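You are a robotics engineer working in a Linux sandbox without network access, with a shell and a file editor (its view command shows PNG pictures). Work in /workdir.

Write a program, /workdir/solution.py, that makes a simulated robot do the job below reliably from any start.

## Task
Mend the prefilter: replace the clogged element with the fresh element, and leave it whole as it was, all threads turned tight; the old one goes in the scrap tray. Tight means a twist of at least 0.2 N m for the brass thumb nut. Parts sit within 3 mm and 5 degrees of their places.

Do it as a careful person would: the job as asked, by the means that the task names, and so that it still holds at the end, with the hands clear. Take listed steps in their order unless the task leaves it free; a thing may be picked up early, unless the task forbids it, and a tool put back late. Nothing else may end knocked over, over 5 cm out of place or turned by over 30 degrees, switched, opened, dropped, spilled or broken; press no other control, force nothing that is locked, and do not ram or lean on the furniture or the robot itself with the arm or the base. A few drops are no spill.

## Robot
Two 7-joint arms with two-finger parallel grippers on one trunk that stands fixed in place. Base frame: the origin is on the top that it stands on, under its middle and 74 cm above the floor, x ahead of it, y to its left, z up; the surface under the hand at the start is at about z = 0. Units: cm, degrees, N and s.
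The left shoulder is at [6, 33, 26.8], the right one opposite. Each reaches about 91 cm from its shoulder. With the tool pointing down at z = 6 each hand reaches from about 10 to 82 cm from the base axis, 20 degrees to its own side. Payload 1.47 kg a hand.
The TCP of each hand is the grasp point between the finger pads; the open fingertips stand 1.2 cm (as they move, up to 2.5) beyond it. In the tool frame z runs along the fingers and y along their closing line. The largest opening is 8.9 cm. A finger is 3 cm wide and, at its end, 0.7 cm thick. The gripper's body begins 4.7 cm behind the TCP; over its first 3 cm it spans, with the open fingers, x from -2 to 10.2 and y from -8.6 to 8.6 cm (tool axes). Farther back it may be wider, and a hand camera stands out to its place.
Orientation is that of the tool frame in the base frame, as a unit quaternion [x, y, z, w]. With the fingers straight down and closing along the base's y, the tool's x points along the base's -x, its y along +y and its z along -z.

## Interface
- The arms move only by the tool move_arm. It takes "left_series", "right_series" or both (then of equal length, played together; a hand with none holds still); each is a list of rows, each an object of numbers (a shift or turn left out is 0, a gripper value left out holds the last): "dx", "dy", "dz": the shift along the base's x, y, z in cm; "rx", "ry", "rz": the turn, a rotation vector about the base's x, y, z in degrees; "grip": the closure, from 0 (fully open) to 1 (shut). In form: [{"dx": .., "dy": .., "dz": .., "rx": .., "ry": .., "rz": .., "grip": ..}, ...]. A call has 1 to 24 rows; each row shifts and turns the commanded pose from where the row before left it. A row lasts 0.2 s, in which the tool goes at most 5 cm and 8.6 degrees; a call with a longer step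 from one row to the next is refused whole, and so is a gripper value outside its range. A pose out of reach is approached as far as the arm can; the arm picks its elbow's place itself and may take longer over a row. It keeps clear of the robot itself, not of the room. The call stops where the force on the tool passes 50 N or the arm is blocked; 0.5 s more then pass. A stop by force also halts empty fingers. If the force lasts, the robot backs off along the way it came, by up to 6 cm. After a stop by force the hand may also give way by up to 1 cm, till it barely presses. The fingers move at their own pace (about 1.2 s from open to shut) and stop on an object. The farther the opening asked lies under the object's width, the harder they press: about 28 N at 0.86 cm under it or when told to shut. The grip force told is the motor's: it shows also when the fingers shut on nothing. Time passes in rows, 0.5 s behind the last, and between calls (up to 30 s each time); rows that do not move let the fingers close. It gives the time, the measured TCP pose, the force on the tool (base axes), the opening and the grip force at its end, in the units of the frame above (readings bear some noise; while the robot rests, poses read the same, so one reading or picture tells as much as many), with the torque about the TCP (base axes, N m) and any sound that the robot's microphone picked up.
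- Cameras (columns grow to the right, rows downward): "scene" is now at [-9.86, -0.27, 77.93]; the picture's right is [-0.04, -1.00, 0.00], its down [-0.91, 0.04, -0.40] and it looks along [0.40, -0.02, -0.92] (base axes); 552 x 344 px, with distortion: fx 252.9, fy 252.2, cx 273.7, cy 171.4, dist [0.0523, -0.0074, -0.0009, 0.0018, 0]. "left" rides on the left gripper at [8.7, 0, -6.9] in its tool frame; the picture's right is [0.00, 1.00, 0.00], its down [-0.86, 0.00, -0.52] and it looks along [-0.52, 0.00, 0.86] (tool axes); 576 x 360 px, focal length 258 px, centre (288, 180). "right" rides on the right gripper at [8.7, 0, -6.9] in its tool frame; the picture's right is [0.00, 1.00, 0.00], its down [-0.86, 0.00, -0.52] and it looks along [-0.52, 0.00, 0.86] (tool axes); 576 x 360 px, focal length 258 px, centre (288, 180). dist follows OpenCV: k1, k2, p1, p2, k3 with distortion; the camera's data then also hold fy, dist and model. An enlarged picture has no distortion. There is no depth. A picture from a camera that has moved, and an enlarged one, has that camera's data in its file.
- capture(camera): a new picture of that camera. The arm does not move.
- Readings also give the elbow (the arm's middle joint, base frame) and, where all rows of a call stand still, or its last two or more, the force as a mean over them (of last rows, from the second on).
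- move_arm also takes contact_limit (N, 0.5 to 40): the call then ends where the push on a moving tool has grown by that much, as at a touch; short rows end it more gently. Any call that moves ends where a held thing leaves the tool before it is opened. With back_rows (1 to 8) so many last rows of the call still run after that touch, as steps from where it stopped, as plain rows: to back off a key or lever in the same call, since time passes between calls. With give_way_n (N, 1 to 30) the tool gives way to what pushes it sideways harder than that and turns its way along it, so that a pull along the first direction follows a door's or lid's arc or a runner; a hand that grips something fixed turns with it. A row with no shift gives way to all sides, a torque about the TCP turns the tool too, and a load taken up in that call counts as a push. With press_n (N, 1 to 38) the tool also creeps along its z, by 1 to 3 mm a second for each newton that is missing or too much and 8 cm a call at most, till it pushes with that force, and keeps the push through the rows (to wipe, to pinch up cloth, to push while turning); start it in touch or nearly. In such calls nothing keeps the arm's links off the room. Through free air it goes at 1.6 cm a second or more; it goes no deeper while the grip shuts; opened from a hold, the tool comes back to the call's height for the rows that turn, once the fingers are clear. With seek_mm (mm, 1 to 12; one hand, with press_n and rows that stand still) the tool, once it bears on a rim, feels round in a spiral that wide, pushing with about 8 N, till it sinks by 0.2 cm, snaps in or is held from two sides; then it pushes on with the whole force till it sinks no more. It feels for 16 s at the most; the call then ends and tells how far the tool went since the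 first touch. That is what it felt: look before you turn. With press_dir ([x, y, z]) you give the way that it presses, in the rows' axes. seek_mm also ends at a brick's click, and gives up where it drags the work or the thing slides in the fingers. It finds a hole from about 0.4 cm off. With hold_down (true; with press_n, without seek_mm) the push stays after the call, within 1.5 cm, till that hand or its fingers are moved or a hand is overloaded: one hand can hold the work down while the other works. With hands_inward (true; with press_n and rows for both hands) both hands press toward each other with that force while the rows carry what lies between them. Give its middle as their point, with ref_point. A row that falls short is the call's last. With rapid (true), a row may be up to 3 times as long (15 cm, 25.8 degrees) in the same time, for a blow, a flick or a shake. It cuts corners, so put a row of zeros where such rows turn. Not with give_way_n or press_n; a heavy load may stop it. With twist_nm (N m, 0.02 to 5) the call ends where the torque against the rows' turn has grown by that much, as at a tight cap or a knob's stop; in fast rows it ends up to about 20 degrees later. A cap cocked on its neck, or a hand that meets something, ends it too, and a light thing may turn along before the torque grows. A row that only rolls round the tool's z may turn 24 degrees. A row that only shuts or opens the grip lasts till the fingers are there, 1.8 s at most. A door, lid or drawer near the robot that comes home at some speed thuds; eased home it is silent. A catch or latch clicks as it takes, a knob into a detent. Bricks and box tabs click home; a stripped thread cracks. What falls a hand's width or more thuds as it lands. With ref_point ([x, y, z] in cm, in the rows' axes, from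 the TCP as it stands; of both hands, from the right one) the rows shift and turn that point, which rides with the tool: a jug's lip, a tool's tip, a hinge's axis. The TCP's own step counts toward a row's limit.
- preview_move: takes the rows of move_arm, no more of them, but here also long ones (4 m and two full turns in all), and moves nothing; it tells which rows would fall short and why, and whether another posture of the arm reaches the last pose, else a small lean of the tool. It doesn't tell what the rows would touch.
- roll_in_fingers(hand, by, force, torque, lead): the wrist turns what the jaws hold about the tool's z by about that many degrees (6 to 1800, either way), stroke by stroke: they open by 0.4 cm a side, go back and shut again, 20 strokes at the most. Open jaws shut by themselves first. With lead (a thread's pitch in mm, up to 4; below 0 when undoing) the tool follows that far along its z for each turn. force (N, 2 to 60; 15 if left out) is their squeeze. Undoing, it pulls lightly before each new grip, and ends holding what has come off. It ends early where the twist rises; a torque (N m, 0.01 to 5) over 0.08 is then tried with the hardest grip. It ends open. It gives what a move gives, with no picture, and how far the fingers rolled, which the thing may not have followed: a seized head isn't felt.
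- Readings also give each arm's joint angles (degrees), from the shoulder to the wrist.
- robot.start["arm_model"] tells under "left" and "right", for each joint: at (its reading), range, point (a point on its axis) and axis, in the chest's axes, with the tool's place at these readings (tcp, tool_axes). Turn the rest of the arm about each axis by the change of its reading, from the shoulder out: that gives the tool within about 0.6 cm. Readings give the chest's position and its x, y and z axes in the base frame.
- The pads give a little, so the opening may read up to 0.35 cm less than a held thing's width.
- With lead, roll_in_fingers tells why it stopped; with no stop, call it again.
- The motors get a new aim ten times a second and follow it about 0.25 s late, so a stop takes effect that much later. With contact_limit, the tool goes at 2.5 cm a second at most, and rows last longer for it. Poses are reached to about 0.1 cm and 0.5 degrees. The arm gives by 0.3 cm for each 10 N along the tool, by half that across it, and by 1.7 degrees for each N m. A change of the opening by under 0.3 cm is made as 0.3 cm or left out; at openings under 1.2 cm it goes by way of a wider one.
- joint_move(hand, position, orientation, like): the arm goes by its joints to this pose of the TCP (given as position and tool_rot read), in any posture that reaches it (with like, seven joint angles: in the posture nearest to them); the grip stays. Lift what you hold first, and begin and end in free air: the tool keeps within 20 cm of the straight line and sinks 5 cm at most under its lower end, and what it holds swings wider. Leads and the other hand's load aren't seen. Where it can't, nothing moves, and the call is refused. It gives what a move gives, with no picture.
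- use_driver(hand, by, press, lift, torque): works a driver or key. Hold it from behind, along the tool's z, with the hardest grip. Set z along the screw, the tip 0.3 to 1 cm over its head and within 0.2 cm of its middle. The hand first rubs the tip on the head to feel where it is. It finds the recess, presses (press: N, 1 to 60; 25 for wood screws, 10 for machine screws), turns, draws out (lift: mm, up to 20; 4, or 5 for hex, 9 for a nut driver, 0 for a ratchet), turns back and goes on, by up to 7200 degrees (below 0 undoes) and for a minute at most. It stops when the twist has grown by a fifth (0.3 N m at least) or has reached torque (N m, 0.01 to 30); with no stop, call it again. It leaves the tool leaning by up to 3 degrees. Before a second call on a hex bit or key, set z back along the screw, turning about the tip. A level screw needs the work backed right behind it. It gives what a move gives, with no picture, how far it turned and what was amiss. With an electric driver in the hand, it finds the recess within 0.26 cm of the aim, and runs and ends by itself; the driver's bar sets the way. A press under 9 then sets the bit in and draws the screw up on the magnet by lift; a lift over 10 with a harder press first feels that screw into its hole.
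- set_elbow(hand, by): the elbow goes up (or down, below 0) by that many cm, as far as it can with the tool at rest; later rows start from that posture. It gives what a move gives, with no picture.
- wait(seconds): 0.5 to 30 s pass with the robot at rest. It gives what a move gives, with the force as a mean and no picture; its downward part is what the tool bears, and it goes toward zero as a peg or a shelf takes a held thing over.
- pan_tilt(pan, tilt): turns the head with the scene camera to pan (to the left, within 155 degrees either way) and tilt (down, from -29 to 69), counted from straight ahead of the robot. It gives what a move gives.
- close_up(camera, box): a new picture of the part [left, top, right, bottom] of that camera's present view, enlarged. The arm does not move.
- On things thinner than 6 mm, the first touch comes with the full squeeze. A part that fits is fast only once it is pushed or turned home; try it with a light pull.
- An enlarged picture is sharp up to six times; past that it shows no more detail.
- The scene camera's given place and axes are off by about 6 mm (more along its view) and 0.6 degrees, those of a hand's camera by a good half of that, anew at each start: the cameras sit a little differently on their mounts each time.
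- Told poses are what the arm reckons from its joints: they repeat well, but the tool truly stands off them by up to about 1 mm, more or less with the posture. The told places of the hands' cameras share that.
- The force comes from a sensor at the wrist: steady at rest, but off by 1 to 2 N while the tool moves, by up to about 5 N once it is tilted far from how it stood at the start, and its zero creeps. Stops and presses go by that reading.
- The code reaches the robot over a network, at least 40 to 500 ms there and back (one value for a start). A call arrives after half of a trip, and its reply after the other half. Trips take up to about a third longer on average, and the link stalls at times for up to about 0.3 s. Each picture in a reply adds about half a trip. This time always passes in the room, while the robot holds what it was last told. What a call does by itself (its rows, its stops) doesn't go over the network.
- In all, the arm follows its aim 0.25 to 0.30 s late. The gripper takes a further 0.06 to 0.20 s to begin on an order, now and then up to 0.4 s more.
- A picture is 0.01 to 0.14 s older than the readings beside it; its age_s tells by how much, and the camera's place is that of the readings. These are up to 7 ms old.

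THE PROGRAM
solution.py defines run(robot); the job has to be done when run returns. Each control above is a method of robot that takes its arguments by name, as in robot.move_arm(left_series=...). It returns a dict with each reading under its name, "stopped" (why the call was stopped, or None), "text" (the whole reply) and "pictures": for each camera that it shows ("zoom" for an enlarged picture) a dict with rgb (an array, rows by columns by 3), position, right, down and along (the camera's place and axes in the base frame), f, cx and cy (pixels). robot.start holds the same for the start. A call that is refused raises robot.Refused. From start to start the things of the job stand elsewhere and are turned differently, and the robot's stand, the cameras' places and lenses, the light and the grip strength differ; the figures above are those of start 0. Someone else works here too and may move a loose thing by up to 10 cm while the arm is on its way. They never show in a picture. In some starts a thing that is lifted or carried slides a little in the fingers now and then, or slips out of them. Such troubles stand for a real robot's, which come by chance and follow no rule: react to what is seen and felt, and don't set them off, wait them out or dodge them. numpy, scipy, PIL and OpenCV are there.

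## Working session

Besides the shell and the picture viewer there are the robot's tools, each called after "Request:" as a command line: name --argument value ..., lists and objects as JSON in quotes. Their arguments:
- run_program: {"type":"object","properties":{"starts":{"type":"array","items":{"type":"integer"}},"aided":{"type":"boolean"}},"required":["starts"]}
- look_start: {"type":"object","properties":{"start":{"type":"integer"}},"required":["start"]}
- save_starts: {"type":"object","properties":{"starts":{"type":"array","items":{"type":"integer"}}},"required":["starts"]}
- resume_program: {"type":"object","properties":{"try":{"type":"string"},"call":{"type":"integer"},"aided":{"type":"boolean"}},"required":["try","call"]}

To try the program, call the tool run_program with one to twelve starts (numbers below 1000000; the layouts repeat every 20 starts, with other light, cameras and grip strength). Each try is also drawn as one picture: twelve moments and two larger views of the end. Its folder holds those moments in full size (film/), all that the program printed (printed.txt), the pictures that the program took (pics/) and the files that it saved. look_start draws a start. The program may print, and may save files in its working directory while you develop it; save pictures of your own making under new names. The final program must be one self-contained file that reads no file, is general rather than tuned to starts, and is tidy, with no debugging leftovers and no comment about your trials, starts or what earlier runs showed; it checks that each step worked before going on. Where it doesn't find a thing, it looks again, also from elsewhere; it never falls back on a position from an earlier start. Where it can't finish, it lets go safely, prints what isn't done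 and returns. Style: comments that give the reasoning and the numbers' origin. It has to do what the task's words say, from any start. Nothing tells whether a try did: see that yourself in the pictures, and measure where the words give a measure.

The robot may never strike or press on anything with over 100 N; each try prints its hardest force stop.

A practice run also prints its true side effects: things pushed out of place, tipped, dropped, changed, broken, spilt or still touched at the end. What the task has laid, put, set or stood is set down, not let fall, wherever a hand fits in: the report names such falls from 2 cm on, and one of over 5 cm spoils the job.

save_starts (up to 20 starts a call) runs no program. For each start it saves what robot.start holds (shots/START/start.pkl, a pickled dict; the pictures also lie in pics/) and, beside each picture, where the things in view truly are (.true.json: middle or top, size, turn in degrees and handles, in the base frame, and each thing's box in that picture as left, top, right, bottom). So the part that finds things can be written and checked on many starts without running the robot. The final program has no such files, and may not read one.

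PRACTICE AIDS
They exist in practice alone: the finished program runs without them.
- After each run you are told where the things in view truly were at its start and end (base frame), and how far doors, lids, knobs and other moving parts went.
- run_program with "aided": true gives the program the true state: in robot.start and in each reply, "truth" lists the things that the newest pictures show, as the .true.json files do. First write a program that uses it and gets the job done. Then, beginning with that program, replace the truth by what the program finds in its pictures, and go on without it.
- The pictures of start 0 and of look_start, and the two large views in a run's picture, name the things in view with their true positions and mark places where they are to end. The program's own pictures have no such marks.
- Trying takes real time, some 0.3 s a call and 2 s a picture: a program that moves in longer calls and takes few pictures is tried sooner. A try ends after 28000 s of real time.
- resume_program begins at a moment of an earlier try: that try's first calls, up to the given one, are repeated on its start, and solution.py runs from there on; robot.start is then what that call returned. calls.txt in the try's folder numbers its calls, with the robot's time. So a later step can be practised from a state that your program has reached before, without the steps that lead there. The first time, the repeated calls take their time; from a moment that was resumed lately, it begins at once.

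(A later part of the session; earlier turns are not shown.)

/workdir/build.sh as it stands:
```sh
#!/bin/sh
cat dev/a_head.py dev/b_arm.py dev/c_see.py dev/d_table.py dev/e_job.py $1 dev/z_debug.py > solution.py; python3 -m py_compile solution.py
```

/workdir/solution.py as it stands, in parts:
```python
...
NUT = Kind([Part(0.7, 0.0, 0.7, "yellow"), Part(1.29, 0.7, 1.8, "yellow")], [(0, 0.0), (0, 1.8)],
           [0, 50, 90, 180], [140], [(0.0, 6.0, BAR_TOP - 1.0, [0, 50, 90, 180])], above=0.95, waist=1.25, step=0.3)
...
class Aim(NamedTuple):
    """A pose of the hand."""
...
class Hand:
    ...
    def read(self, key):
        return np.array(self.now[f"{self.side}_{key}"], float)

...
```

```bash
cd /workdir && sed -n 470,930p dev/e_job.py
```

```text
        options = [(cost + self.strain(grip.aim, hand_shape(grip.opening, grip.aim.lean), (thing.name, "tray"))
                    + sum(map(grip.resembles, thing.misses)), grip)
                   for cost, grip in self.holds(thing, righting)]
        LOG("  grips", [(c, round(g.aim.phi - self.hand.outward(thing.xy)), g.aim.lean, g.turn) for c, g in sorted(options, key=lambda o: o[0])[:4]])
        if not options:
            raise OutOfReach(f"there is no way to grip the {thing.name}")
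        return cheapest(options)

    def centred(self, thing, grip):
        """The grip on an upright thing, corrected by a last, close look at its top."""
        kind, top, phi = thing.kind, thing.point(thing.kind.height), grip.aim.phi
        found = []
        for end in [0] if kind.round else [-STUD_SPAN / 2, STUD_SPAN / 2]:
            guess, radius = top[:2] + end * unit(phi), kind.head.radius if kind.round else HOLE_RADIUS
            view = self.camera.look(at(guess, top[2]), radius + 1.2)
            found += find_discs(view, guess, 0.8, top[2], radius, 0.5, 0.12 if kind.round else 0.2)[:1]
        LOG("centred", thing.name, top, found)
        if len(found) < 2 - kind.round:
            raise Trouble(f"the {thing.name} is no longer where it was seen")
        if not kind.round:
            phi += wrap(bearing(found[1].xy - found[0].xy) - phi)
        thing.stand(np.mean([disc.xy for disc in found], 0), 0.0, phi - 90)
        return grip._replace(aim=Aim(at(thing.xy, grip.aim.pos[2]), phi))

    def hold(self, thing, grip):
        """Note that the fingers have the thing, if their opening shows it."""
        hand = self.hand
        if not max(0.7, (grip.width - 0.3) * grip.soft) < hand.width < grip.width + 0.45:
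            raise Trouble(f"the fingers missed the {thing.name}")
        hand.held, thing.misses = hand.width, []
        self.load, self.grip = thing, grip._replace(square=grip.square and abs(hand.width - grip.width) < 0.3)
        self.table.blocks.pop(thing.name, None)

    def take(self, thing, righting):
        """Grip the thing and lift it clear; with `righting`, best in a way that lets a fallen one be stood up."""
        measured = thing.place == "home"
        self.choose_hand(thing.xy, other=self.attempt % 4 == 3 and bool(thing.misses) and not measured)
        hand, grips = self.hand, self.grips(thing, righting)
        thing.misses.append(grips[0])
        grip = grips[self.go_over([g.aim for g in grips], grips[0].opening + 1.0, (self.BACK, 12.0))]
        thing.misses[-1], thing.place = grip, "astray" if measured else thing.place
        nearer = 1.0 * (grip.square and thing.kind is COVER)    # from there the camera sees both its holes
        self.lower(grip.aim.backed(self.BACK - nearer).pos)
        if grip.square and not measured:
            grip = self.centred(thing, grip)
        hand.move(grip.aim.backed(np.linalg.norm(hand.aim - grip.aim.pos)), grip.opening)
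        if grip.square:
            self.lower(grip.aim.backed(3.0).pos)
            hand.settle(grip.aim.backed(3.0))
        if hand.feel(grip.aim.pos, 6.0, 0.35):
            # Next to the plate a fingertip comes to rest on it, up to 1 cm early; the pads still reach the thing.
            if np.linalg.norm(hand.pos - grip.aim.pos) > 1.0:
                raise Trouble("something is in the fingers' way")
            hand.play([{"dz": 0.2}])
            grip = grip._replace(aim=hand.pose, turn=0.0, square=False)
        hand.grip(grip.width - 0.56 if grip.soft else 0.0)     # 16 N on the pleats, else all 28 N
        LOG("grip", thing.name, hand.width, hand.force, grip.square, grip.turn, hand.joints.round())
        self.hold(thing, grip)
        if hand.feel(hand.aim + [0, 0, 3.5], 12.0):
            self.let_go("astray")
            raise Trouble(f"the {thing.name} is caught")

    def drag(self, thing):
        """Draw a thing out of a corner that has no room for the fingers, with their shut tips on its top.

        They press with just 3 N, since the tray that it may lie in comes along at twice that.
        """
        self.choose_hand(thing.xy)
        hand, but, steps = self.hand, (thing.name, "tray"), np.array([[1.0], [2.0], [3.0]])
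        way = max((at(unit(angle), 0) for angle in range(0, 360, 15)),
                  key=lambda way: self.table.gaps(at(thing.xy, 0) + steps * way, but).sum())
        top, options = at(thing.xy, thing.hull()[:, 2].max()), []
        for phi, lean in itertools.product(self.rolls(top), self.LEANS):
            # Flat tips keep off a rim beside it; leaning ones touch it with their lower edge.
            tip = Aim(top + (0.3 if lean else 0.8) * way, phi, lean)
            touch = Grip(tip._replace(pos=tip.carry([np.sign(lean) * FINGER_HALF_WIDTH, 0, -FINGER_TIP])), 0.0, False)
            cost = self.strain(touch.aim, hand_shape(0.0, lean), but) + 0.02 * abs(lean)
            options.append((cost + 2 * sum(map(touch.resembles, thing.misses)), touch))
        touches = cheapest(options)
        thing.misses.append(touches[self.go_over([touch.aim for touch in touches], 0.0)])
        start = thing.misses[-1].aim.pos
        self.lower(start + [0, 0, 1.2])
        if hand.feel(start - [0, 0, 0.4 * top[2]], 2.0, 0.2):     # a tilted thing is lower over its middle
            hand.play([as_row(0.3 * way)] * 12, press_n=3, press_dir=[0, 0, -1])
        LOG("drag", thing.xy, way, thing.misses[-1].aim, hand.pos - start, hand.force, sorted(o[0] for o in options)[:5])
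        hand.feel(hand.aim + [0, 0, self.BACK], 10.0, 2.0)

    def let_go(self, place):
        hand, thing, self.load = self.hand, self.load, None
        thing.place = place
        self.table.note(thing)
        hand.grip(self.grip.opening)
        hand.feel(hand.pose.backed(self.BACK).pos, 10.0, 2.0)

    def regrip_strain(self, kind, xy, angle, tilt):
        """The strain of the next grip on a thing put down like this: one that stands it up, or a square one."""
        if kind.round and not tilt:     # any roll will do, so there is always one with room
            return 0.0
        z, lean, turns = (3.0, -33.0, [0]) if tilt else (kind.height + kind.above, 0.0, [-90, 90])
        aims = [Aim(at(xy, z), self.right.roll_to(angle + turn, xy), lean) for turn in turns]
        return min(self.strain(aim, hand_shape(self.grip.opening), hand=self.right) for aim in aims)

    def put_down(self, spots, floor, place, sways=(0,)):
        """Set the load down at the spot, and with the roll and extra lean, for which the costs are least."""
        hand, thing, grip, kind = self.hand, self.load, self.grip, self.load.kind
        along, up = (attitude(0.0, grip.aim.lean + grip.turn) * grip.aim.rot.inv()).apply(frame(thing.pose).T[1:])
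        tilt = kind.nearest_rest(90 - bearing([math.hypot(*up[:2]), up[2]]))
        heading = bearing(up) if tilt % 180 else bearing(along) - 90    # of its tilt, from the hand's phi
        middle, options = grip.aim.local(thing.pose[:3]), []
        for sway, (cost, xy) in itertools.product(sways, spots):
            lean = grip.aim.lean + grip.turn + sway
            shape = self.shape(grip.opening, lean)
            for phi in self.rolls(xy, hand.outward(xy)):
                aim = Aim(np.zeros(3), phi, lean)
                aim = aim._replace(pos=at(xy - aim.carry(middle)[:2], floor - aim.carry(shape)[:, 2].min()))
                total = cost + 0.15 * abs(sway) + self.strain(aim, shape, ("tray",))
                if place == "aside" and not grip.square:    # an easy next grip is worth much, but not a touch now
                    total += min(1.5 * self.regrip_strain(kind, xy, phi + heading, tilt), 12.0)
                    total += 12.0 * (self.table.room(aim.carry(shape), ("tray",)) < 0)
                options.append((total, aim))
        aims = cheapest(options)
        self.blocked.append(aims[0].carry(middle)[:2])      # till it has worked
        aim = aims[self.go_over(aims)]
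        self.blocked[-1] = aim.carry(middle)[:2]
        slack = 1.3 if grip.square else 3.0     # after a rough grip it may hang otherwise than reckoned
        if hand.feel(aim.pos + [0, 0, slack + 0.3], 8.0, 2.0) or not hand.feel(aim.pos - [0, 0, slack], 3.0, 0.2):
            raise Trouble("the table is not where it was expected")
        LOG("put_down", thing.name, hand.side, aim.carry(middle), hand.pos[2] - aim.pos[2], aim.phi - hand.outward(aim.pos), aim.lean, hand.joints.round(), min(o[0] for o in options))
        thing.stand(self.blocked.pop(), floor, aim.phi + heading, tilt)
        self.let_go(place)
        if aim.lean:
            self.straighten()

    def park(self):
        """Put the load aside on the table. The best place is kept for the cover while that is still to come off."""
        avoid = [(xy, 10.0) for xy in self.blocked[-3:]]
        avoid += [(self.RIGHT_ASIDE[:2], 19.0)] * (self.hand is self.left)    # the right hand waits there
        if self.cover.place == "home" and self.fresh.place != "home":
            avoid += [(xy, 15.0) for _, xy in self.table.free_spots(self.cover, [], self.right.awkward)[:1]]
        self.put_down(self.table.free_spots(self.load, avoid, self.right.awkward), 0.0, "aside")

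    def insert(self, xy, foot, rolls, entry, slack):
        """Lower the load from `entry` cm over its seat till it touches within `slack` of it; gives that height.

        The play is only about 0.12 cm, so where it lands on a rim the places around are tried. They lie
        mostly along the fingers' width, since the grip centres a thing the other way.
        """
        hand, kind, shape = self.hand, self.load.kind, hand_shape(self.grip.opening)
        seat = at(xy, foot + kind.height + kind.above)
        aims = cheapest((self.strain(Aim(seat, phi), shape, ("filter",)), Aim(seat, phi)) for phi in rolls)
        aim = aims[self.go_over(aims)]
        for peck in [(0, 0), (0.17, 0), (-0.17, 0), (0, 0.15), (0, -0.15), (0.34, 0), (-0.34, 0)]:
            over = Aim(seat + at(np.array(peck) @ axes(aim.phi), entry), aim.phi)
            self.lower(over.pos)
            hand.settle(over)
            touched = hand.feel(at(hand.aim, seat[2] - 0.8), 5.0, 0.2)
            LOG("insert", self.load.name, peck, touched, hand.pos[2] - seat[2], hand.force)
            if touched and hand.pos[2] < seat[2] + slack:
                return hand.pos[2] - seat[2]
            hand.feel(at(hand.aim, over.pos[2]), 15.0)
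        raise Trouble(f"the {self.load.name} does not go in")


# ---------------------------------------------------------------- the nuts

class Threader(Handler):
    """Turns the thumb nuts, stroke by stroke, with the wrist following the thread."""

    NUT_OPENING = 3.6
    LEAD = PITCH * STROKE / 360     # how far one stroke moves a nut
    SEATED = 0.25                   # within the 3 mm asked for; the cover rocks by 1 mm between the nuts
    TIGHT = 0.22                    # the twist asked for, and the sensor's noise

    def __init__(self, robot):
        super().__init__(robot)
        self.seats = {}     # for each stud, what the camera reads for the height of a tight nut

    def first_roll(self, stud):
        """The phi from which an undoing stroke on this stud has most room."""
        shape, pos = hand_shape(self.NUT_OPENING), at(self.studs[stud], NUT_TOP + NUT.above)
        but = ("studs", *(thing.name for thing in self.things))
        starts = self.hand.outward(pos) + np.arange(-WRIST_RANGE, WRIST_RANGE - STROKE + 1, 7.0)
        return min(starts, key=lambda phi: max(self.strain(Aim(pos, phi + turn), shape, but)
                                               for turn in np.linspace(0, STROKE, 9)))

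    def come_to_nut(self, stud, phi):
        aim = Aim(at(self.studs[stud], NUT_TOP + NUT.above), phi)
        self.go_over([aim], self.NUT_OPENING)
        self.lower(aim.pos + [0, 0, 2.8])
        if self.hand.feel(aim.pos, 6.0, 0.35):
            raise Trouble("something is in the fingers' way")

    def nut_rise(self, stud):
        """How far the nut between the open fingers stands over its seat, by its rim's shift along the view."""
        xy, guess = self.studs[stud], self.hand.pos[2] - NUT.above + 0.25
        view = self.camera.look(at(xy, guess), 2.6)
        discs = find_discs(view, xy, 0.65, guess, NUT.head.radius, 0.45)    # this leaves the disc's lower rim out
        if not discs:
            raise Trouble("there is no nut on the stud")
        away = xy - view.origin[:2]
        share = (discs[0].xy - view.origin[:2]) @ away / (away @ away)
        top = view.origin[2] - (view.origin[2] - guess) / share
        return top - self.seats.setdefault(stud, top)

    def roll(self, angle, pitch):
        count = max(1, math.ceil(abs(angle) / 23.01))
        return [{"rz": angle / count, "dz": pitch * angle / count / 360}] * count

    def turn(self, rows):
        if self.hand.play(rows):
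            raise Trouble("the nut could not be turned")
        if abs(self.hand.width - 2 * NUT.head.radius) > 0.3:
            raise Trouble("the fingers missed the nut")

    def stroke(self, stud, rise, phi, angle, after=()):
        """Swing the open fingers back to phi, shut them on the nut and turn it."""
        hand, aim = self.hand, Aim(at(self.studs[stud], NUT_TOP + NUT.above + rise), phi)
        back = phi - hand.pose.phi
        if hand.width < self.NUT_OPENING - 0.4 or abs(back) > 2:
            relax = {"dz": float(min(0.0, aim.pos[2] - hand.aim[2]))}
            hand.play([relax, {"grip": closure(self.NUT_OPENING)}, *self.roll(back, 0.0)])
        trim = as_row(aim.pos - hand.pos, aim.rot * hand.rot.inv())
        self.turn([trim, {"grip": 1.0}, *self.roll(angle, PITCH), *after])

    def unscrew(self, nut, stud):
        """After each stroke the hand rises 0.3 cm: the thread pulls back with 3 to 7 N, a free nut does not."""
        self.use(self.right)
        hand, phi, nut.place = self.hand, self.first_roll(stud), "astray"
        self.come_to_nut(stud, phi + STROKE)
        rise, unloaded = self.nut_rise(stud), hand.force[2]
        for count in range(24):     # the thread holds for some 14 strokes
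            self.stroke(stud, min(rise + count * self.LEAD, 0.8), phi, STROKE, after=[{"dz": 0.3}, {}, {}, {}])
            if hand.force[2] > unloaded - 2.5 and not hand.feel(at(hand.aim, STUD_TOP + 3.6), 6.0, 0.2):
                LOG("unscrewed", count + 1, rise, hand.width)
                nut.stand(hand.aim, hand.aim[2] - NUT.above - NUT.height)
                return self.hold(nut, Grip(hand.pose, 2 * NUT.head.radius, False, square=True))
        raise Trouble("the nut does not come off")

    def run_down(self, stud):
        """Start the nut in the hand on its stud and turn it down to just over its seat.

        The thread begins 0.65 cm over the seat; a nut that lands on the stud's end stops at 1.0 or more.
        """
        hand, nut, phi = self.hand, self.load, self.first_roll(stud) + STROKE
        self.insert(self.studs[stud], BAR_TOP, [phi], 2.2, 0.88)
        hand.play([{"dz": -0.08}, *self.roll(-STROKE, PITCH)])
        self.load, nut.place = None, "astray"
        nut.stand(self.studs[stud], BAR_TOP)
        before = math.inf
        while True:
            hand.grip(self.NUT_OPENING)
            rise = self.nut_rise(stud)
            LOG("rise", rise)
            if rise < 0.04 or rise > before - 0.04:
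                break
            before, angle = rise, min(360 * (rise - 0.025) / PITCH, 4 * STROKE)
            count = math.ceil(angle / STROKE)
            for k in range(count):
                self.stroke(stud, rise - k * self.LEAD, phi, -angle / count)
        if abs(rise) > self.SEATED:
            raise Trouble("the nut does not run down to its seat")
        nut.place = "home"
        self.table.note(nut)

    def twist(self, stud):
        """Turn the nut on till the pads slip round it; tells if the twist has reached TIGHT on the way.

        The twist peaks only once in 30 degrees, as the pads pass over the knurls, and it fades at rest. So it is
        watched during a slow turn through two such peaks, from the sensor's zero with the fingers still open.
        """
        self.use(self.right)
        hand, phi = self.hand, self.first_roll(stud) + STROKE
        self.come_to_nut(stud, phi)
        hand.settle(Aim(at(self.studs[stud], NUT_TOP + NUT.above), phi))
        stopped = hand.play([{"grip": 1.0}, *[{"rz": -3.0}] * 23], twist_nm=self.TIGHT)
        LOG("twist", stud, hand.read("finger_force"), hand.pose.phi - phi, bool(stopped))
        self.turn([{"grip": 1.0}, *[{"rz": -5.0}] * 18])
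        hand.grip(self.NUT_OPENING)
        if abs(self.nut_rise(stud)) > self.SEATED:
            raise Trouble("a nut is not on its seat")
        return "torque" in (stopped or "")


# ---------------------------------------------------------------- the job

class Job(Threader):
    """The steps. Each can be repeated after any mishap, since it starts from where its part then is."""

    ATTEMPTS, SEARCHES = 12, 3

    def lift(self, thing, righting=True):
        """Pick the thing up from where it is now: anyone may have moved what is not on the filter."""
        if thing.place != "home":
            if thing.misses and self.tray.gap(at(thing.xy, 0)) < 3.0:   # its fall, or a finger, may have moved the tray
                self.search_tray(self.tray.xy)
            self.locate(thing)
            hull = thing.hull()
            cornered = hull[:, 2].min() < TRAY_RIM and self.table.room(hull * [1, 1, 0], (thing.name, "tray")) < 1.5
            if cornered and len(thing.misses) > (1 if thing.kind is NUT else 3):   # the others may tip over from it
                with contextlib.suppress(OutOfReach):
                    self.drag(thing)
                    self.locate(thing)
        studs = [k for k, xy in enumerate(self.studs) if apart(thing.xy, xy) < 0.6 and thing.pose[2] > BAR_TOP]
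        if thing.kind is NUT and studs:
            self.unscrew(thing, studs[0])
        else:
            self.take(thing, righting)

    def put_aside(self, thing):
        if thing.place != "aside":
            self.lift(thing)
            self.park()

    def fetch(self, thing, square=True):
        """Get the thing into the right hand. If it stands on its head in a corner, that takes three regrips."""
        for _ in range(5):
            self.lift(thing, square)
            if self.hand is self.right and (self.grip.square or not square):
                return
            if not self.grip.turn:      # there was no room for a better grip
                self.blocked.append(thing.xy)
            self.park()
        raise Trouble(f"the {thing.name} does not stand up")

    def in_tray(self, thing):
        hull = thing.hull()
        return self.tray.gap(hull * [1, 1, 0]).max() < 0.3 and hull[:, 2].min() < TRAY_FLOOR + 1.0

    def scrap(self):
        """Set the clogged element down in the tray, unless it is there already, and see that it is inside."""
        old = self.old
        if len(old.misses) > 2 and self.in_tray(old):   # it fell in by itself, and lies where no fingers fit
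            old.place = "tray"
        if old.place != "tray":
            self.fetch(old, square=False)
            self.search_tray(self.tray.xy)
            tray = self.tray
            spots = [(0.3 * math.hypot(*shift), tray.xy + np.array(shift) @ axes(tray.angle))
                     for shift in itertools.product((0, -2, 2, -3.8, 3.8), (0, -2.2, 2.2))]
            self.put_down(spots, TRAY_FLOOR, "tray", (0, -12, -24))    # a leaning hand reaches nearer its shoulder
        self.search_tray(self.tray.xy)
        self.locate(old)
        if not self.in_tray(old):
            old.place = "astray"
            raise Trouble("the clogged element is not inside the tray")

    def check_seat(self, thing, tolerance):
        self.locate(thing)
        off = thing.pose[:3] - at(self.centre, SOCKET_FLOOR + thing.kind.height / 2)
        if abs(off[2]) > tolerance or math.hypot(*off[:2]) > 0.6 or not thing.upright:
            thing.place = "astray"
            raise Trouble(f"the {thing.name} is not on its seat")

    def fit_element(self):
        fresh = self.fresh
        if fresh.place != "home":
            self.fetch(fresh)
            self.insert(self.centre, SOCKET_FLOOR, self.rolls(self.centre), 3.0, 1.1)   # 0.4 cm under the spigot's top
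            fresh.stand(self.centre, SOCKET_FLOOR)
            self.let_go("home")
        self.check_seat(fresh, 0.6)

    def fit_cover(self):
        """On the studs' ends the cover would stop 2.4 cm high, and with its bowl on the socket's lip 0.5 cm."""
        cover = self.cover
        if cover.place == "astray":     # in its fall it may have hit the element
            self.put_aside(cover)
        if self.attempt and cover.place != "home":
            self.fit_element()
        self.fetch(cover)
        high = self.insert(self.centre, SOCKET_FLOOR, self.rolls(self.centre, self.axis, 180), 6.0, 1.3)
        cover.stand(self.centre, SOCKET_FLOOR, self.axis - 90)
        self.let_go("home")
        if high > 0.3:      # it may only have slid in the fingers
            self.check_seat(cover, 0.3)

    def fit_nut(self, stud):
        self.fetch(self.nuts[stud])
        self.run_down(stud)

    def tighten(self):
        """Tightening one nut can ease the other, so both are turned till both are tight in two rounds running."""
        tight = []
        while tight[-4:] != [True] * 4:
            if len(tight) == 16:
                raise Trouble("the nuts do not get tight")
            tight += [self.twist(stud) for stud in (1, 0)]

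    def regroup(self):
        """After a mishap: set down what is still held, or else open the fingers and rise.

        Whatever keeps going wrong, it may be the arm's posture, so from the second time on that is renewed.
        """
        hand = self.hand
        if self.load and hand.held:
            if self.attempt > 1:
                self.straighten()
            return self.park()
        if self.load:
            self.load.stand(hand.pos, 0.0)
            self.load.place, self.load = "astray", None
        hand.grip(max(hand.width + 1.0, 4.4))
        if hand.aim[2] < CRUISE:
            hand.feel(hand.pose.backed(self.BACK).pos, 10.0, 2.0)
        if abs(hand.pose.lean) > 5:
            self.straighten()
        if self.attempt > 1:
            self.stand_aside()

    def persist(self, step):
        """Repeat a step till it works; tells if it has."""
        searches = 0
        for self.attempt in range(self.ATTEMPTS):
            try:
                if self.attempt:
                    self.regroup()
                step()
                return True
            except (Trouble, self.robot.Refused) as trouble:
                LOG("TROUBLE", trouble)
                print(f"Setback: {trouble}")
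                searches += isinstance(trouble, Lost)
                if searches == self.SEARCHES:
                    break
        return False

    def do(self):
        """Take the steps in their order, up to one that cannot be done; then let go and clear the table."""
        steps = {
            "move the left arm away": self.unwind_left,
            "find the filter, the tray and the fresh element": self.survey,
            "take the first nut off": lambda: self.put_aside(self.nuts[0]),
            "take the second nut off": lambda: self.put_aside(self.nuts[1]),
            "take the cover off": lambda: self.put_aside(self.cover),
            "put the clogged element in the tray": self.scrap,
            "fit the fresh element": self.fit_element,
            "fit the cover": self.fit_cover,
            "fit the first nut": lambda: self.fit_nut(0),
            "fit the second nut": lambda: self.fit_nut(1),
            "tighten the nuts": self.tighten,
            "see that the clogged element is still in the tray": self.scrap,
        }
        left = list(steps)
        while left and self.persist(steps[left[0]]):
            MARK(left[0])
            left.pop(0)
        if not self.persist(self.regroup) and self.load:     # it cannot be carried off, so it is set down right there
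            with contextlib.suppress(Trouble, self.robot.Refused):
                self.hand.feel(at(self.hand.aim, 0.0), 3.0)
                self.let_go("astray")
        self.persist(self.stand_aside)
        print("Not done: " + "; ".join(left) + "." if left else "The filter is mended.")


def run(robot):
    Job(robot).do()
```

```bash
cd /workdir && cp -r dev old/dev_v8 && python3 - <<'E'
p='dev/e_job.py'; s=open(p).read()
a='''            # Flat tips keep off a rim beside it; leaning ones touch it with their lower edge.
            tip = Aim(top + (0.3 if lean else 0.8) * way, phi, lean)
'''
b='''            # On a nut, which is no higher than a rim beside it, flat tips keep off that rim by standing aside.
            tip = Aim(top + (0.3 if lean else 0.8) * (thing.kind is NUT) * way, phi, lean)
'''
assert a in s; s=s.replace(a,b)
a='ATTEMPTS, SEARCHES = 12, 3'; assert a in s; s=s.replace(a,'ATTEMPTS, SEARCHES = 16, 3')
open(p,'w').write(s)
E
./build.sh && grep -c inj solution.py; cat dev/z_debug.py | head -70; cat sm.py
```

```text
0


# ======== development only ========
import pickle
np.set_printoptions(suppress=True, precision=2, linewidth=220)
_LOG, _DATA, _STATE = [], [], {"calls": 0, "truth": [], "time": 0}
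def _fmt(a):
    if isinstance(a, (float, np.floating)): return f"{a:.2f}"
    if isinstance(a, np.ndarray): return "[" + " ".join(_fmt(float(x)) for x in a.ravel()) + "]"
    if isinstance(a, (list, tuple)): return "(" + " ".join(_fmt(x) for x in a) + ")"
    return str(a)[:600]
def LOG(*a):
    _LOG.append(f"{_STATE['calls']:4d} {_STATE['time']:6.1f} " + " ".join(_fmt(x) for x in a))
def MARK(t):
    LOG("DONE", t); i = globals().get("_INJ", {}); i["step"] = 0; i["n"] = i.get("n", 0) + 1
def TRUTH(thing, xy):
    c = [t for t in _STATE["truth"] if thing.name.split()[-1 if thing.kind is NUT else 0] in t["name"] and "centre" in t]
    if not c: return "TRUE none"
    t = min(c, key=lambda t: apart(t["centre"], xy)); return ("TRUE", t["centre"], t["yaw"], t["tilt"])
def _keep(f):
    def g(self, *a, **k):
        v = f(self, *a, **k)
        jpg = cv2.imencode(".jpg", np.uint8(v.rgb)[..., ::-1], [cv2.IMWRITE_JPEG_QUALITY, 96, cv2.IMWRITE_JPEG_SAMPLING_FACTOR, cv2.IMWRITE_JPEG_SAMPLING_FACTOR_444])[1]
        _DATA.append((_STATE["calls"], dict(rgb=jpg, position=v.origin, right=v.axes[0], down=v.axes[1], along=v.axes[2], f=v.focus[0], fy=v.focus[1], cx=v.centre[0], cy=v.centre[1], dist=v.dist), _STATE["truth"]))
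        return v
    return g
HandCamera.look, HeadCamera.look = _keep(HandCamera.look), _keep(HeadCamera.look)
class _Spy:
    def __init__(self, robot): self._r, self.start, self.Refused = robot, robot.start, robot.Refused
    def __getattr__(self, name):
        def f(**k):
            _STATE["calls"] += 1
            r = getattr(self._r, name)(**k)
            _STATE["time"] = r.get("time", _STATE["time"])
            if name in ("capture", "close_up"):
                _STATE["truth"] = r.get("truth", [])
            elif name == "preview_move":
                if "every row is in reach" not in r["text"]: LOG("   ? preview", r["text"].replace("\n", " ")[:200])
            else:
                e = [l for l in r["text"].split("\n") if not l.startswith(("left", "right_", "right joints", "chest", "head", "time")) or "out of reach" in l]
                e = [l for l in e if "as was asked" not in l and "amount asked" not in l and not (name == "set_elbow") and "as at a touch" not in l and "stops so far" not in l and "hardest press" not in l]
                el = r.get("right_elbow")
                if el is not None and _STATE.get("table") and _STATE["table"].wall_gaps(np.array(el)) < 11.5: LOG("   ! elbow     gap", _STATE["table"].wall_gaps(np.array(el)))
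                if el is not None and el[2] < 40: LOG("   ! elbow low", el, r.get("right_joint angles"))
                if e: LOG("   !", name, " | ".join(l[:130] for l in e))
            return r
        return f
_run = run
_ti = Table.__init__
def _ti2(self): _ti(self); _STATE["table"] = self
Table.__init__ = _ti2
_print = print
def print(t):
    if not t.startswith('Setback'): _print(t[:110])
def run(robot):
    import traceback
    spy = _STATE["robot"] = _Spy(robot)
    try:
        _run(spy)
    except Exception:
        LOG(traceback.format_exc()[-900:].replace("\n", " / ")); print(traceback.format_exc()[-500:])
    open("log.txt", "w").write("\n".join(_LOG) + "\n")
    pickle.dump(_DATA, open("data.pkl", "wb"))
"""sm.py run-prefix : compact story of each try"""
import sys,glob,re
for d in sorted(glob.glob(f'/workdir/runs/{sys.argv[1]}*')):
    out=[]; L=open(d+'/log.txt').read().split('\n')
    for l in L:
        m=re.match(r'\s*(\d+)\s+([\d.]+)\s+(.*)',l)
        if not m: continue
        c,t,r=m.groups()
        n=lambda s:[float(x) for x in re.findall(r'-?\d+\.?\d*',s)]
        if r.startswith('INJECT'): v=n(r); out.append(f'\n  {c} DROP({v[0]:.0f},{v[1]:.0f},{v[2]:.0f})')
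        elif r.startswith('TROUBLE') and 'slipped' not in r: out.append(f'[{c} {r[8:60]}]')
        elif r.startswith('examine'):
            a=re.match(r'examine (.*?) (left|right) (-?[\d.]+) \[(.*?)\] (.*)',r); p=n(a[4]); tr=n(a[5].split('((')[0]) if 'none' not in a[5][:12] else None
            e=((p[0]-tr[0])**2+(p[1]-tr[1])**2+(p[2]-tr[2])**2)**.5 if tr and len(tr)>4 else 99
            ok=e<.6 and abs(abs(p[4])-tr[4])<20
            out.append(f"ex{'L' if a[2]=='left' else ''}{float(a[3])*100:+.0f}"+(f"t{tr[4]:.0f}" if ok and tr[4]>3 else '' if ok else f"!({p[0]:.0f},{p[1]:.0f},{p[2]:.1f},t{p[4]:.0f}"+(f" e{e:.1f} t{tr[4]:.0f})" if e<3 else ")")))
        elif r.startswith('grip '):
            a=re.search(r'(True|False) (\S+)',r); out.append('G' if a[1]=='True' else 'g'+(a[2] if float(a[2]) else ''))
        elif r.startswith('put_down'):
            v=n(r); out.append(f"p{'L' if ' left ' in r else ''}"+(f"{v[3]:+.1f}" if abs(v[3])>.5 else ''))
        elif r.startswith('insert'): out.append('i')
        elif r.startswith('DONE'): out.append('|')
        elif 'Traceback' in r or 'Error' in r: out.append('EXC '+r[-300:])
        elif r.startswith('!') and 'thud' not in r and 'click' not in r and 'hardest press' not in r.split('|')[0]: out.append(f'<{c} {r[11:75]}>')
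    print('==',d[14:],L[-2][:11],open(d+'/printed.txt').read().strip().split('\n')[-1][:70]); t=' '.join(out).replace('| | ','||').replace('| |','||'); N=int(sys.argv[2]) if len(sys.argv)>2 else 1500; print(t if len(t)<N else t[:N*2//3]+' ...... '+t[-N//3:])
```

Request:
run_program --starts '[330,331,332,333,334,335,336,337,338,339,342,345]' --aided true

```text
start 330: the program ran to its end; ended at 996 s after 491 calls; force stops 0; side effects: none; picture: runs/061_start330/film.png
truly, at the start (base frame, cm): fresh element middle [11.3, 10.2, 2.5], turned 146.0 degrees; filter cover middle [33.6, 17.3, 7.7], turned -135.0 degrees; brass thumb nut middle [37.0, 20.7, 12.3], turned -135.0 degrees; brass thumb nut middle [30.2, 13.9, 12.3], turned -135.0 degrees; clogged element middle [33.6, 17.3, 6.5], turned -135.0 degrees; scrap top [24.4, -4.6, 0.4], turned -135.0 degrees; leaflet middle [56.4, 13.6, 13.3], turned -149.0 degrees; scrap tray middle [24.4, -4.6, 1.1], turned -135.0 degrees
truly, at the end (base frame, cm): fresh element middle [33.5, 17.3, 6.5], turned 62.0 degrees; filter cover middle [33.5, 17.3, 7.7], turned -135.0 degrees; brass thumb nut middle [37.0, 20.7, 12.3], turned -72.0 degrees; brass thumb nut middle [30.2, 13.9, 12.3], turned -48.0 degrees; clogged element middle [24.3, -4.4, 2.9], turned -63.0 degrees; scrap top [24.4, -4.6, 0.4], turned -135.0 degrees; scrap tray middle [24.4, -4.6, 1.1], turned -135.0 degrees
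The filter is mended.

start 331: the program ran to its end; ended at 1000 s after 490 calls; force stops 0; side effects: none; picture: runs/061_start331/film.png
truly, at the start (base frame, cm): fresh element middle [14.8, 10.8, 2.5], turned 179.0 degrees; filter cover middle [26.5, 10.2, 7.7], turned -135.0 degrees; brass thumb nut middle [29.9, 13.6, 12.3], turned -135.0 degrees; brass thumb nut middle [23.1, 6.9, 12.3], turned -135.0 degrees; clogged element middle [26.5, 10.2, 6.5], turned -135.0 degrees; scrap top [17.3, -11.7, 0.4], turned -135.0 degrees; leaflet middle [50.9, 6.6, 13.3], turned -127.0 degrees; scrap tray middle [17.3, -11.7, 1.1], turned -135.0 degrees
truly, at the end (base frame, cm): fresh element middle [26.5, 10.3, 6.5], turned 97.0 degrees; filter cover middle [26.5, 10.2, 7.7], turned -135.0 degrees; brass thumb nut middle [29.9, 13.6, 12.3], turned -56.0 degrees; brass thumb nut middle [23.1, 6.9, 12.3], turned -95.0 degrees; clogged element middle [17.5, -11.6, 2.9], turned -58.0 degrees; scrap top [17.3, -11.7, 0.4], turned -135.0 degrees; scrap tray middle [17.3, -11.7, 1.1], turned -135.0 degrees; leaflet middle [50.9, 6.6, 13.3], turned -127.0 degrees
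The filter is mended.

start 332: the program ran to its end; ended at 1063 s after 498 calls; force stops 0; side effects: none; picture: runs/061_start332/film.png
truly, at the start (base frame, cm): fresh element middle [12.1, 1.3, 2.5], turned 31.0 degrees; filter cover middle [26.5, 10.2, 7.7], turned -135.0 degrees; brass thumb nut middle [29.9, 13.6, 12.3], turned -135.0 degrees; brass thumb nut middle [23.1, 6.9, 12.3], turned -135.0 degrees; clogged element middle [26.5, 10.2, 6.5], turned -135.0 degrees; scrap top [17.3, -11.7, 0.4], turned -135.0 degrees; leaflet middle [51.0, 1.1, 13.3], turned -138.0 degrees
truly, at the end (base frame, cm): fresh element middle [26.5, 10.2, 6.5], turned 94.0 degrees; filter cover middle [26.6, 10.3, 7.7], turned -135.0 degrees; brass thumb nut middle [29.9, 13.6, 12.3], turned -64.0 degrees; brass thumb nut middle [23.1, 6.9, 12.3], turned -55.0 degrees; clogged element middle [17.4, -11.6, 2.9], turned -58.0 degrees; scrap top [17.3, -11.7, 0.4], turned -135.0 degrees; leaflet middle [51.0, 1.1, 13.3], turned -138.0 degrees; scrap tray middle [17.3, -11.7, 1.1], turned -135.0 degrees
The filter is mended.

start 333: the program ran to its end; ended at 1279 s after 653 calls; force stops 0; side effects: none; picture: runs/061_start333/film.png
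truly, at the start (base frame, cm): fresh element middle [37.7, 16.0, 2.5], turned 89.0 degrees; filter cover middle [26.5, 10.3, 7.7], turned -135.0 degrees; brass thumb nut middle [29.9, 13.6, 12.3], turned -135.0 degrees; brass thumb nut middle [23.1, 6.9, 12.3], turned -135.0 degrees; clogged element middle [26.5, 10.3, 6.5], turned -135.0 degrees; scrap top [21.1, -6.0, 0.4], turned 110.0 degrees; scrap tray middle [21.1, -6.0, 1.1], turned 110.0 degrees; leaflet middle [65.3, 15.3, 13.3], turned -139.0 degrees
truly, at the end (base frame, cm): fresh element middle [26.6, 10.3, 6.5], turned 113.0 degrees; filter cover middle [26.5, 10.3, 7.7], turned -136.0 degrees; brass thumb nut middle [29.9, 13.6, 12.3], turned -112.0 degrees; brass thumb nut middle [23.1, 6.9, 12.3], turned -112.0 degrees; clogged element middle [21.1, -5.8, 2.9], turned -162.0 degrees; scrap top [21.1, -5.9, 0.4], turned 110.0 degrees; scrap tray middle [21.1, -5.9, 1.1], turned 110.0 degrees
The filter is mended.

start 334: the program ran to its end; ended at 948 s after 474 calls; force stops 0; side effects: none; picture: runs/061_start334/film.png
truly, at the start (base frame, cm): fresh element middle [13.0, 13.1, 2.5], turned 52.0 degrees; filter cover middle [26.5, 10.2, 7.7], turned -135.0 degrees; brass thumb nut middle [29.9, 13.6, 12.3], turned -135.0 degrees; brass thumb nut middle [23.1, 6.9, 12.3], turned -135.0 degrees; clogged element middle [26.5, 10.2, 6.5], turned -135.0 degrees; scrap top [17.3, -11.7, 0.4], turned -135.0 degrees; leaflet middle [64.6, 16.9, 13.3], turned -123.0 degrees
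truly, at the end (base frame, cm): fresh element middle [26.5, 10.2, 6.5], turned 41.0 degrees; filter cover middle [26.5, 10.2, 7.7], turned -136.0 degrees; brass thumb nut middle [29.9, 13.6, 12.3], turned 77.0 degrees; brass thumb nut middle [23.1, 6.9, 12.3], turned -148.0 degrees; clogged element middle [17.4, -11.5, 2.9], turned -58.0 degrees; scrap top [17.3, -11.7, 0.4], turned -135.0 degrees; scrap tray middle [17.3, -11.7, 1.1], turned -135.0 degrees
The filter is mended.

start 335: the program ran to its end; ended at 1633 s after 792 calls; force stops 0; side effects: sf nut on the floor; picture: runs/061_start335/film.png
truly, at the start (base frame, cm): fresh element middle [19.3, 12.0, 2.5], turned -70.0 degrees; filter cover middle [23.0, 6.7, 7.7], turned -135.0 degrees; brass thumb nut middle [26.4, 10.1, 12.3], turned -135.0 degrees; brass thumb nut middle [19.6, 3.3, 12.3], turned -135.0 degrees; clogged element middle [23.0, 6.7, 6.5], turned -135.0 degrees; scrap top [13.8, -15.2, 0.4], turned -135.0 degrees; leaflet middle [49.8, 6.3, 13.3], turned -130.0 degrees
truly, at the end (base frame, cm): fresh element middle [23.0, 6.7, 6.5], turned -136.0 degrees; filter cover middle [23.0, 6.8, 7.7], turned -135.0 degrees; brass thumb nut middle [-154.7, -60.6, -72.7], turned -143.0 degrees; brass thumb nut middle [19.6, 3.3, 12.4], turned -162.0 degrees; clogged element middle [14.3, -15.7, 2.9], turned -67.0 degrees; scrap top [13.8, -15.2, 0.4], turned -135.0 degrees; leaflet middle [49.8, 6.3, 13.3], turned -130.0 degrees; scrap tray middle [13.8, -15.2, 1.1], turned -135.0 degrees
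Not done: fit the second nut; tighten the nuts; see that the clogged element is still in the tray.

start 336: the program ran to its end; ended at 929 s after 504 calls; force stops 0; side effects: none; picture: runs/061_start336/film.png
truly, at the start (base frame, cm): fresh element middle [32.7, 2.3, 2.5], turned -5.0 degrees; filter cover middle [23.0, 6.7, 7.7], turned -135.0 degrees; brass thumb nut middle [26.4, 10.1, 12.3], turned -135.0 degrees; brass thumb nut middle [19.6, 3.3, 12.3], turned -135.0 degrees; clogged element middle [23.0, 6.7, 6.5], turned -135.0 degrees; scrap top [12.7, -6.8, 0.4], turned -43.0 degrees; leaflet middle [57.1, 4.5, 13.3], turned -139.0 degrees; scrap tray middle [12.7, -6.8, 1.1], turned -43.0 degrees
truly, at the end (base frame, cm): fresh element middle [22.9, 6.7, 6.5], turned -33.0 degrees; filter cover middle [23.0, 6.8, 7.7], turned -135.0 degrees; brass thumb nut middle [26.4, 10.1, 12.3], turned -40.0 degrees; brass thumb nut middle [19.6, 3.3, 12.3], turned -85.0 degrees; clogged element middle [12.5, -6.9, 2.9], turned -179.0 degrees; scrap top [12.7, -6.8, 0.4], turned -43.0 degrees
The filter is mended.

start 337: the program ran to its end; ended at 1002 s after 480 calls; force stops 0; side effects: none; picture: runs/061_start337/film.png
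truly, at the start (base frame, cm): fresh element middle [19.1, 15.4, 2.5], turned -136.0 degrees; filter cover middle [26.5, 10.2, 7.7], turned -135.0 degrees; brass thumb nut middle [29.9, 13.6, 12.3], turned -135.0 degrees; brass thumb nut middle [23.1, 6.9, 12.3], turned -135.0 degrees; clogged element middle [26.5, 10.2, 6.5], turned -135.0 degrees; scrap top [18.7, -6.6, 0.4], turned 45.0 degrees; leaflet middle [59.7, 10.3, 13.3], turned -139.0 degrees
truly, at the end (base frame, cm): fresh element middle [26.5, 10.2, 6.5], turned 149.0 degrees; filter cover middle [26.5, 10.3, 7.7], turned -135.0 degrees; brass thumb nut middle [29.9, 13.6, 12.3], turned -83.0 degrees; brass thumb nut middle [23.1, 6.9, 12.3], turned 138.0 degrees; clogged element middle [18.9, -6.5, 2.9], turned -56.0 degrees; scrap top [18.7, -6.6, 0.4], turned 45.0 degrees; scrap tray middle [18.7, -6.6, 1.1], turned 45.0 degrees
The filter is mended.

start 338: the program ran to its end; ended at 1040 s after 467 calls; force stops 0; side effects: none; picture: runs/061_start338/film.png
truly, at the start (base frame, cm): fresh element middle [30.4, -3.7, 2.5], turned -151.0 degrees; filter cover middle [26.5, 10.2, 7.7], turned -135.0 degrees; brass thumb nut middle [29.9, 13.6, 12.3], turned -135.0 degrees; brass thumb nut middle [23.1, 6.9, 12.3], turned -135.0 degrees; clogged element middle [26.5, 10.2, 6.5], turned -135.0 degrees; scrap top [17.3, -11.7, 0.4], turned -135.0 degrees; leaflet middle [60.9, 18.6, 13.3], turned -123.0 degrees
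truly, at the end (base frame, cm): fresh element middle [26.5, 10.2, 6.5], turned -149.0 degrees; filter cover middle [26.6, 10.2, 7.7], turned -135.0 degrees; brass thumb nut middle [29.9, 13.6, 12.3], turned 33.0 degrees; brass thumb nut middle [23.1, 6.9, 12.3], turned 118.0 degrees; clogged element middle [17.4, -11.5, 2.9], turned -51.0 degrees; scrap top [17.3, -11.6, 0.4], turned -135.0 degrees; scrap tray middle [17.3, -11.6, 1.1], turned -135.0 degrees
The filter is mended.

start 339: the program ran to its end; ended at 1091 s after 490 calls; force stops 0; side effects: none; picture: runs/061_start339/film.png
truly, at the start (base frame, cm): fresh element middle [27.4, 19.3, 2.5], turned 139.0 degrees; filter cover middle [30.1, 13.8, 7.7], turned -135.0 degrees; brass thumb nut middle [33.4, 17.2, 12.3], turned -135.0 degrees; brass thumb nut middle [26.7, 10.4, 12.3], turned -135.0 degrees; clogged element middle [30.1, 13.8, 6.5], turned -135.0 degrees; scrap top [20.9, -8.1, 0.4], turned -135.0 degrees; leaflet middle [69.6, 18.1, 13.3], turned -129.0 degrees; scrap tray middle [20.9, -8.1, 1.1], turned -135.0 degrees
truly, at the end (base frame, cm): fresh element middle [30.0, 13.7, 6.5], turned 65.0 degrees; filter cover middle [30.1, 13.7, 7.7], turned -135.0 degrees; brass thumb nut middle [33.5, 17.2, 12.3], turned -84.0 degrees; brass thumb nut middle [26.7, 10.4, 12.3], turned -47.0 degrees; clogged element middle [20.9, -8.0, 2.9], turned -60.0 degrees; scrap top [20.9, -8.1, 0.4], turned -135.0 degrees; scrap tray middle [20.9, -8.1, 1.1], turned -135.0 degrees
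The filter is mended.

start 342: the program ran to its end; ended at 895 s after 493 calls; force stops 0; side effects: none; picture: runs/061_start342/film.png
truly, at the start (base frame, cm): fresh element middle [17.3, 5.1, 2.5], turned 15.0 degrees; filter cover middle [26.5, 10.2, 7.7], turned -135.0 degrees; brass thumb nut middle [29.9, 13.6, 12.3], turned -135.0 degrees; brass thumb nut middle [23.1, 6.9, 12.3], turned -135.0 degrees; clogged element middle [26.5, 10.2, 6.5], turned -135.0 degrees; scrap top [17.3, -11.7, 0.4], turned -135.0 degrees; leaflet middle [56.8, 7.0, 13.3], turned -145.0 degrees; scrap tray middle [17.3, -11.7, 1.1], turned -135.0 degrees
truly, at the end (base frame, cm): fresh element middle [26.5, 10.2, 6.5], turned -93.0 degrees; filter cover middle [26.5, 10.4, 7.7], turned -135.0 degrees; brass thumb nut middle [29.9, 13.6, 12.3], turned -56.0 degrees; brass thumb nut middle [23.1, 6.9, 12.3], turned 83.0 degrees; clogged element middle [17.4, -11.6, 2.9], turned -58.0 degrees; scrap top [17.3, -11.6, 0.4], turned -135.0 degrees; scrap tray middle [17.3, -11.6, 1.1], turned -135.0 degrees
The filter is mended.

start 345: the program ran to its end; ended at 865 s after 449 calls; force stops 0; side effects: none; picture: runs/061_start345/film.png
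truly, at the start (base frame, cm): fresh element middle [35.4, 1.6, 2.5], turned 132.0 degrees; filter cover middle [33.6, 17.3, 7.7], turned -135.0 degrees; brass thumb nut middle [37.0, 20.7, 12.3], turned -135.0 degrees; brass thumb nut middle [30.2, 13.9, 12.3], turned -135.0 degrees; clogged element middle [33.6, 17.3, 6.5], turned -135.0 degrees; scrap top [24.4, -4.6, 0.4], turned -135.0 degrees; leaflet middle [59.5, 5.9, 13.3], turned -134.0 degrees; scrap tray middle [24.4, -4.6, 1.1], turned -135.0 degrees
truly, at the end (base frame, cm): fresh element middle [33.6, 17.3, 6.5], turned 51.0 degrees; filter cover middle [33.6, 17.3, 7.7], turned -135.0 degrees; brass thumb nut middle [37.0, 20.7, 12.3], turned -33.0 degrees; brass thumb nut middle [30.2, 13.9, 12.3], turned -79.0 degrees; clogged element middle [24.8, -4.4, 2.9], turned -63.0 degrees; scrap top [24.4, -4.6, 0.4], turned -135.0 degrees; scrap tray middle [24.4, -4.6, 1.1], turned -135.0 degrees
The filter is mended.
```

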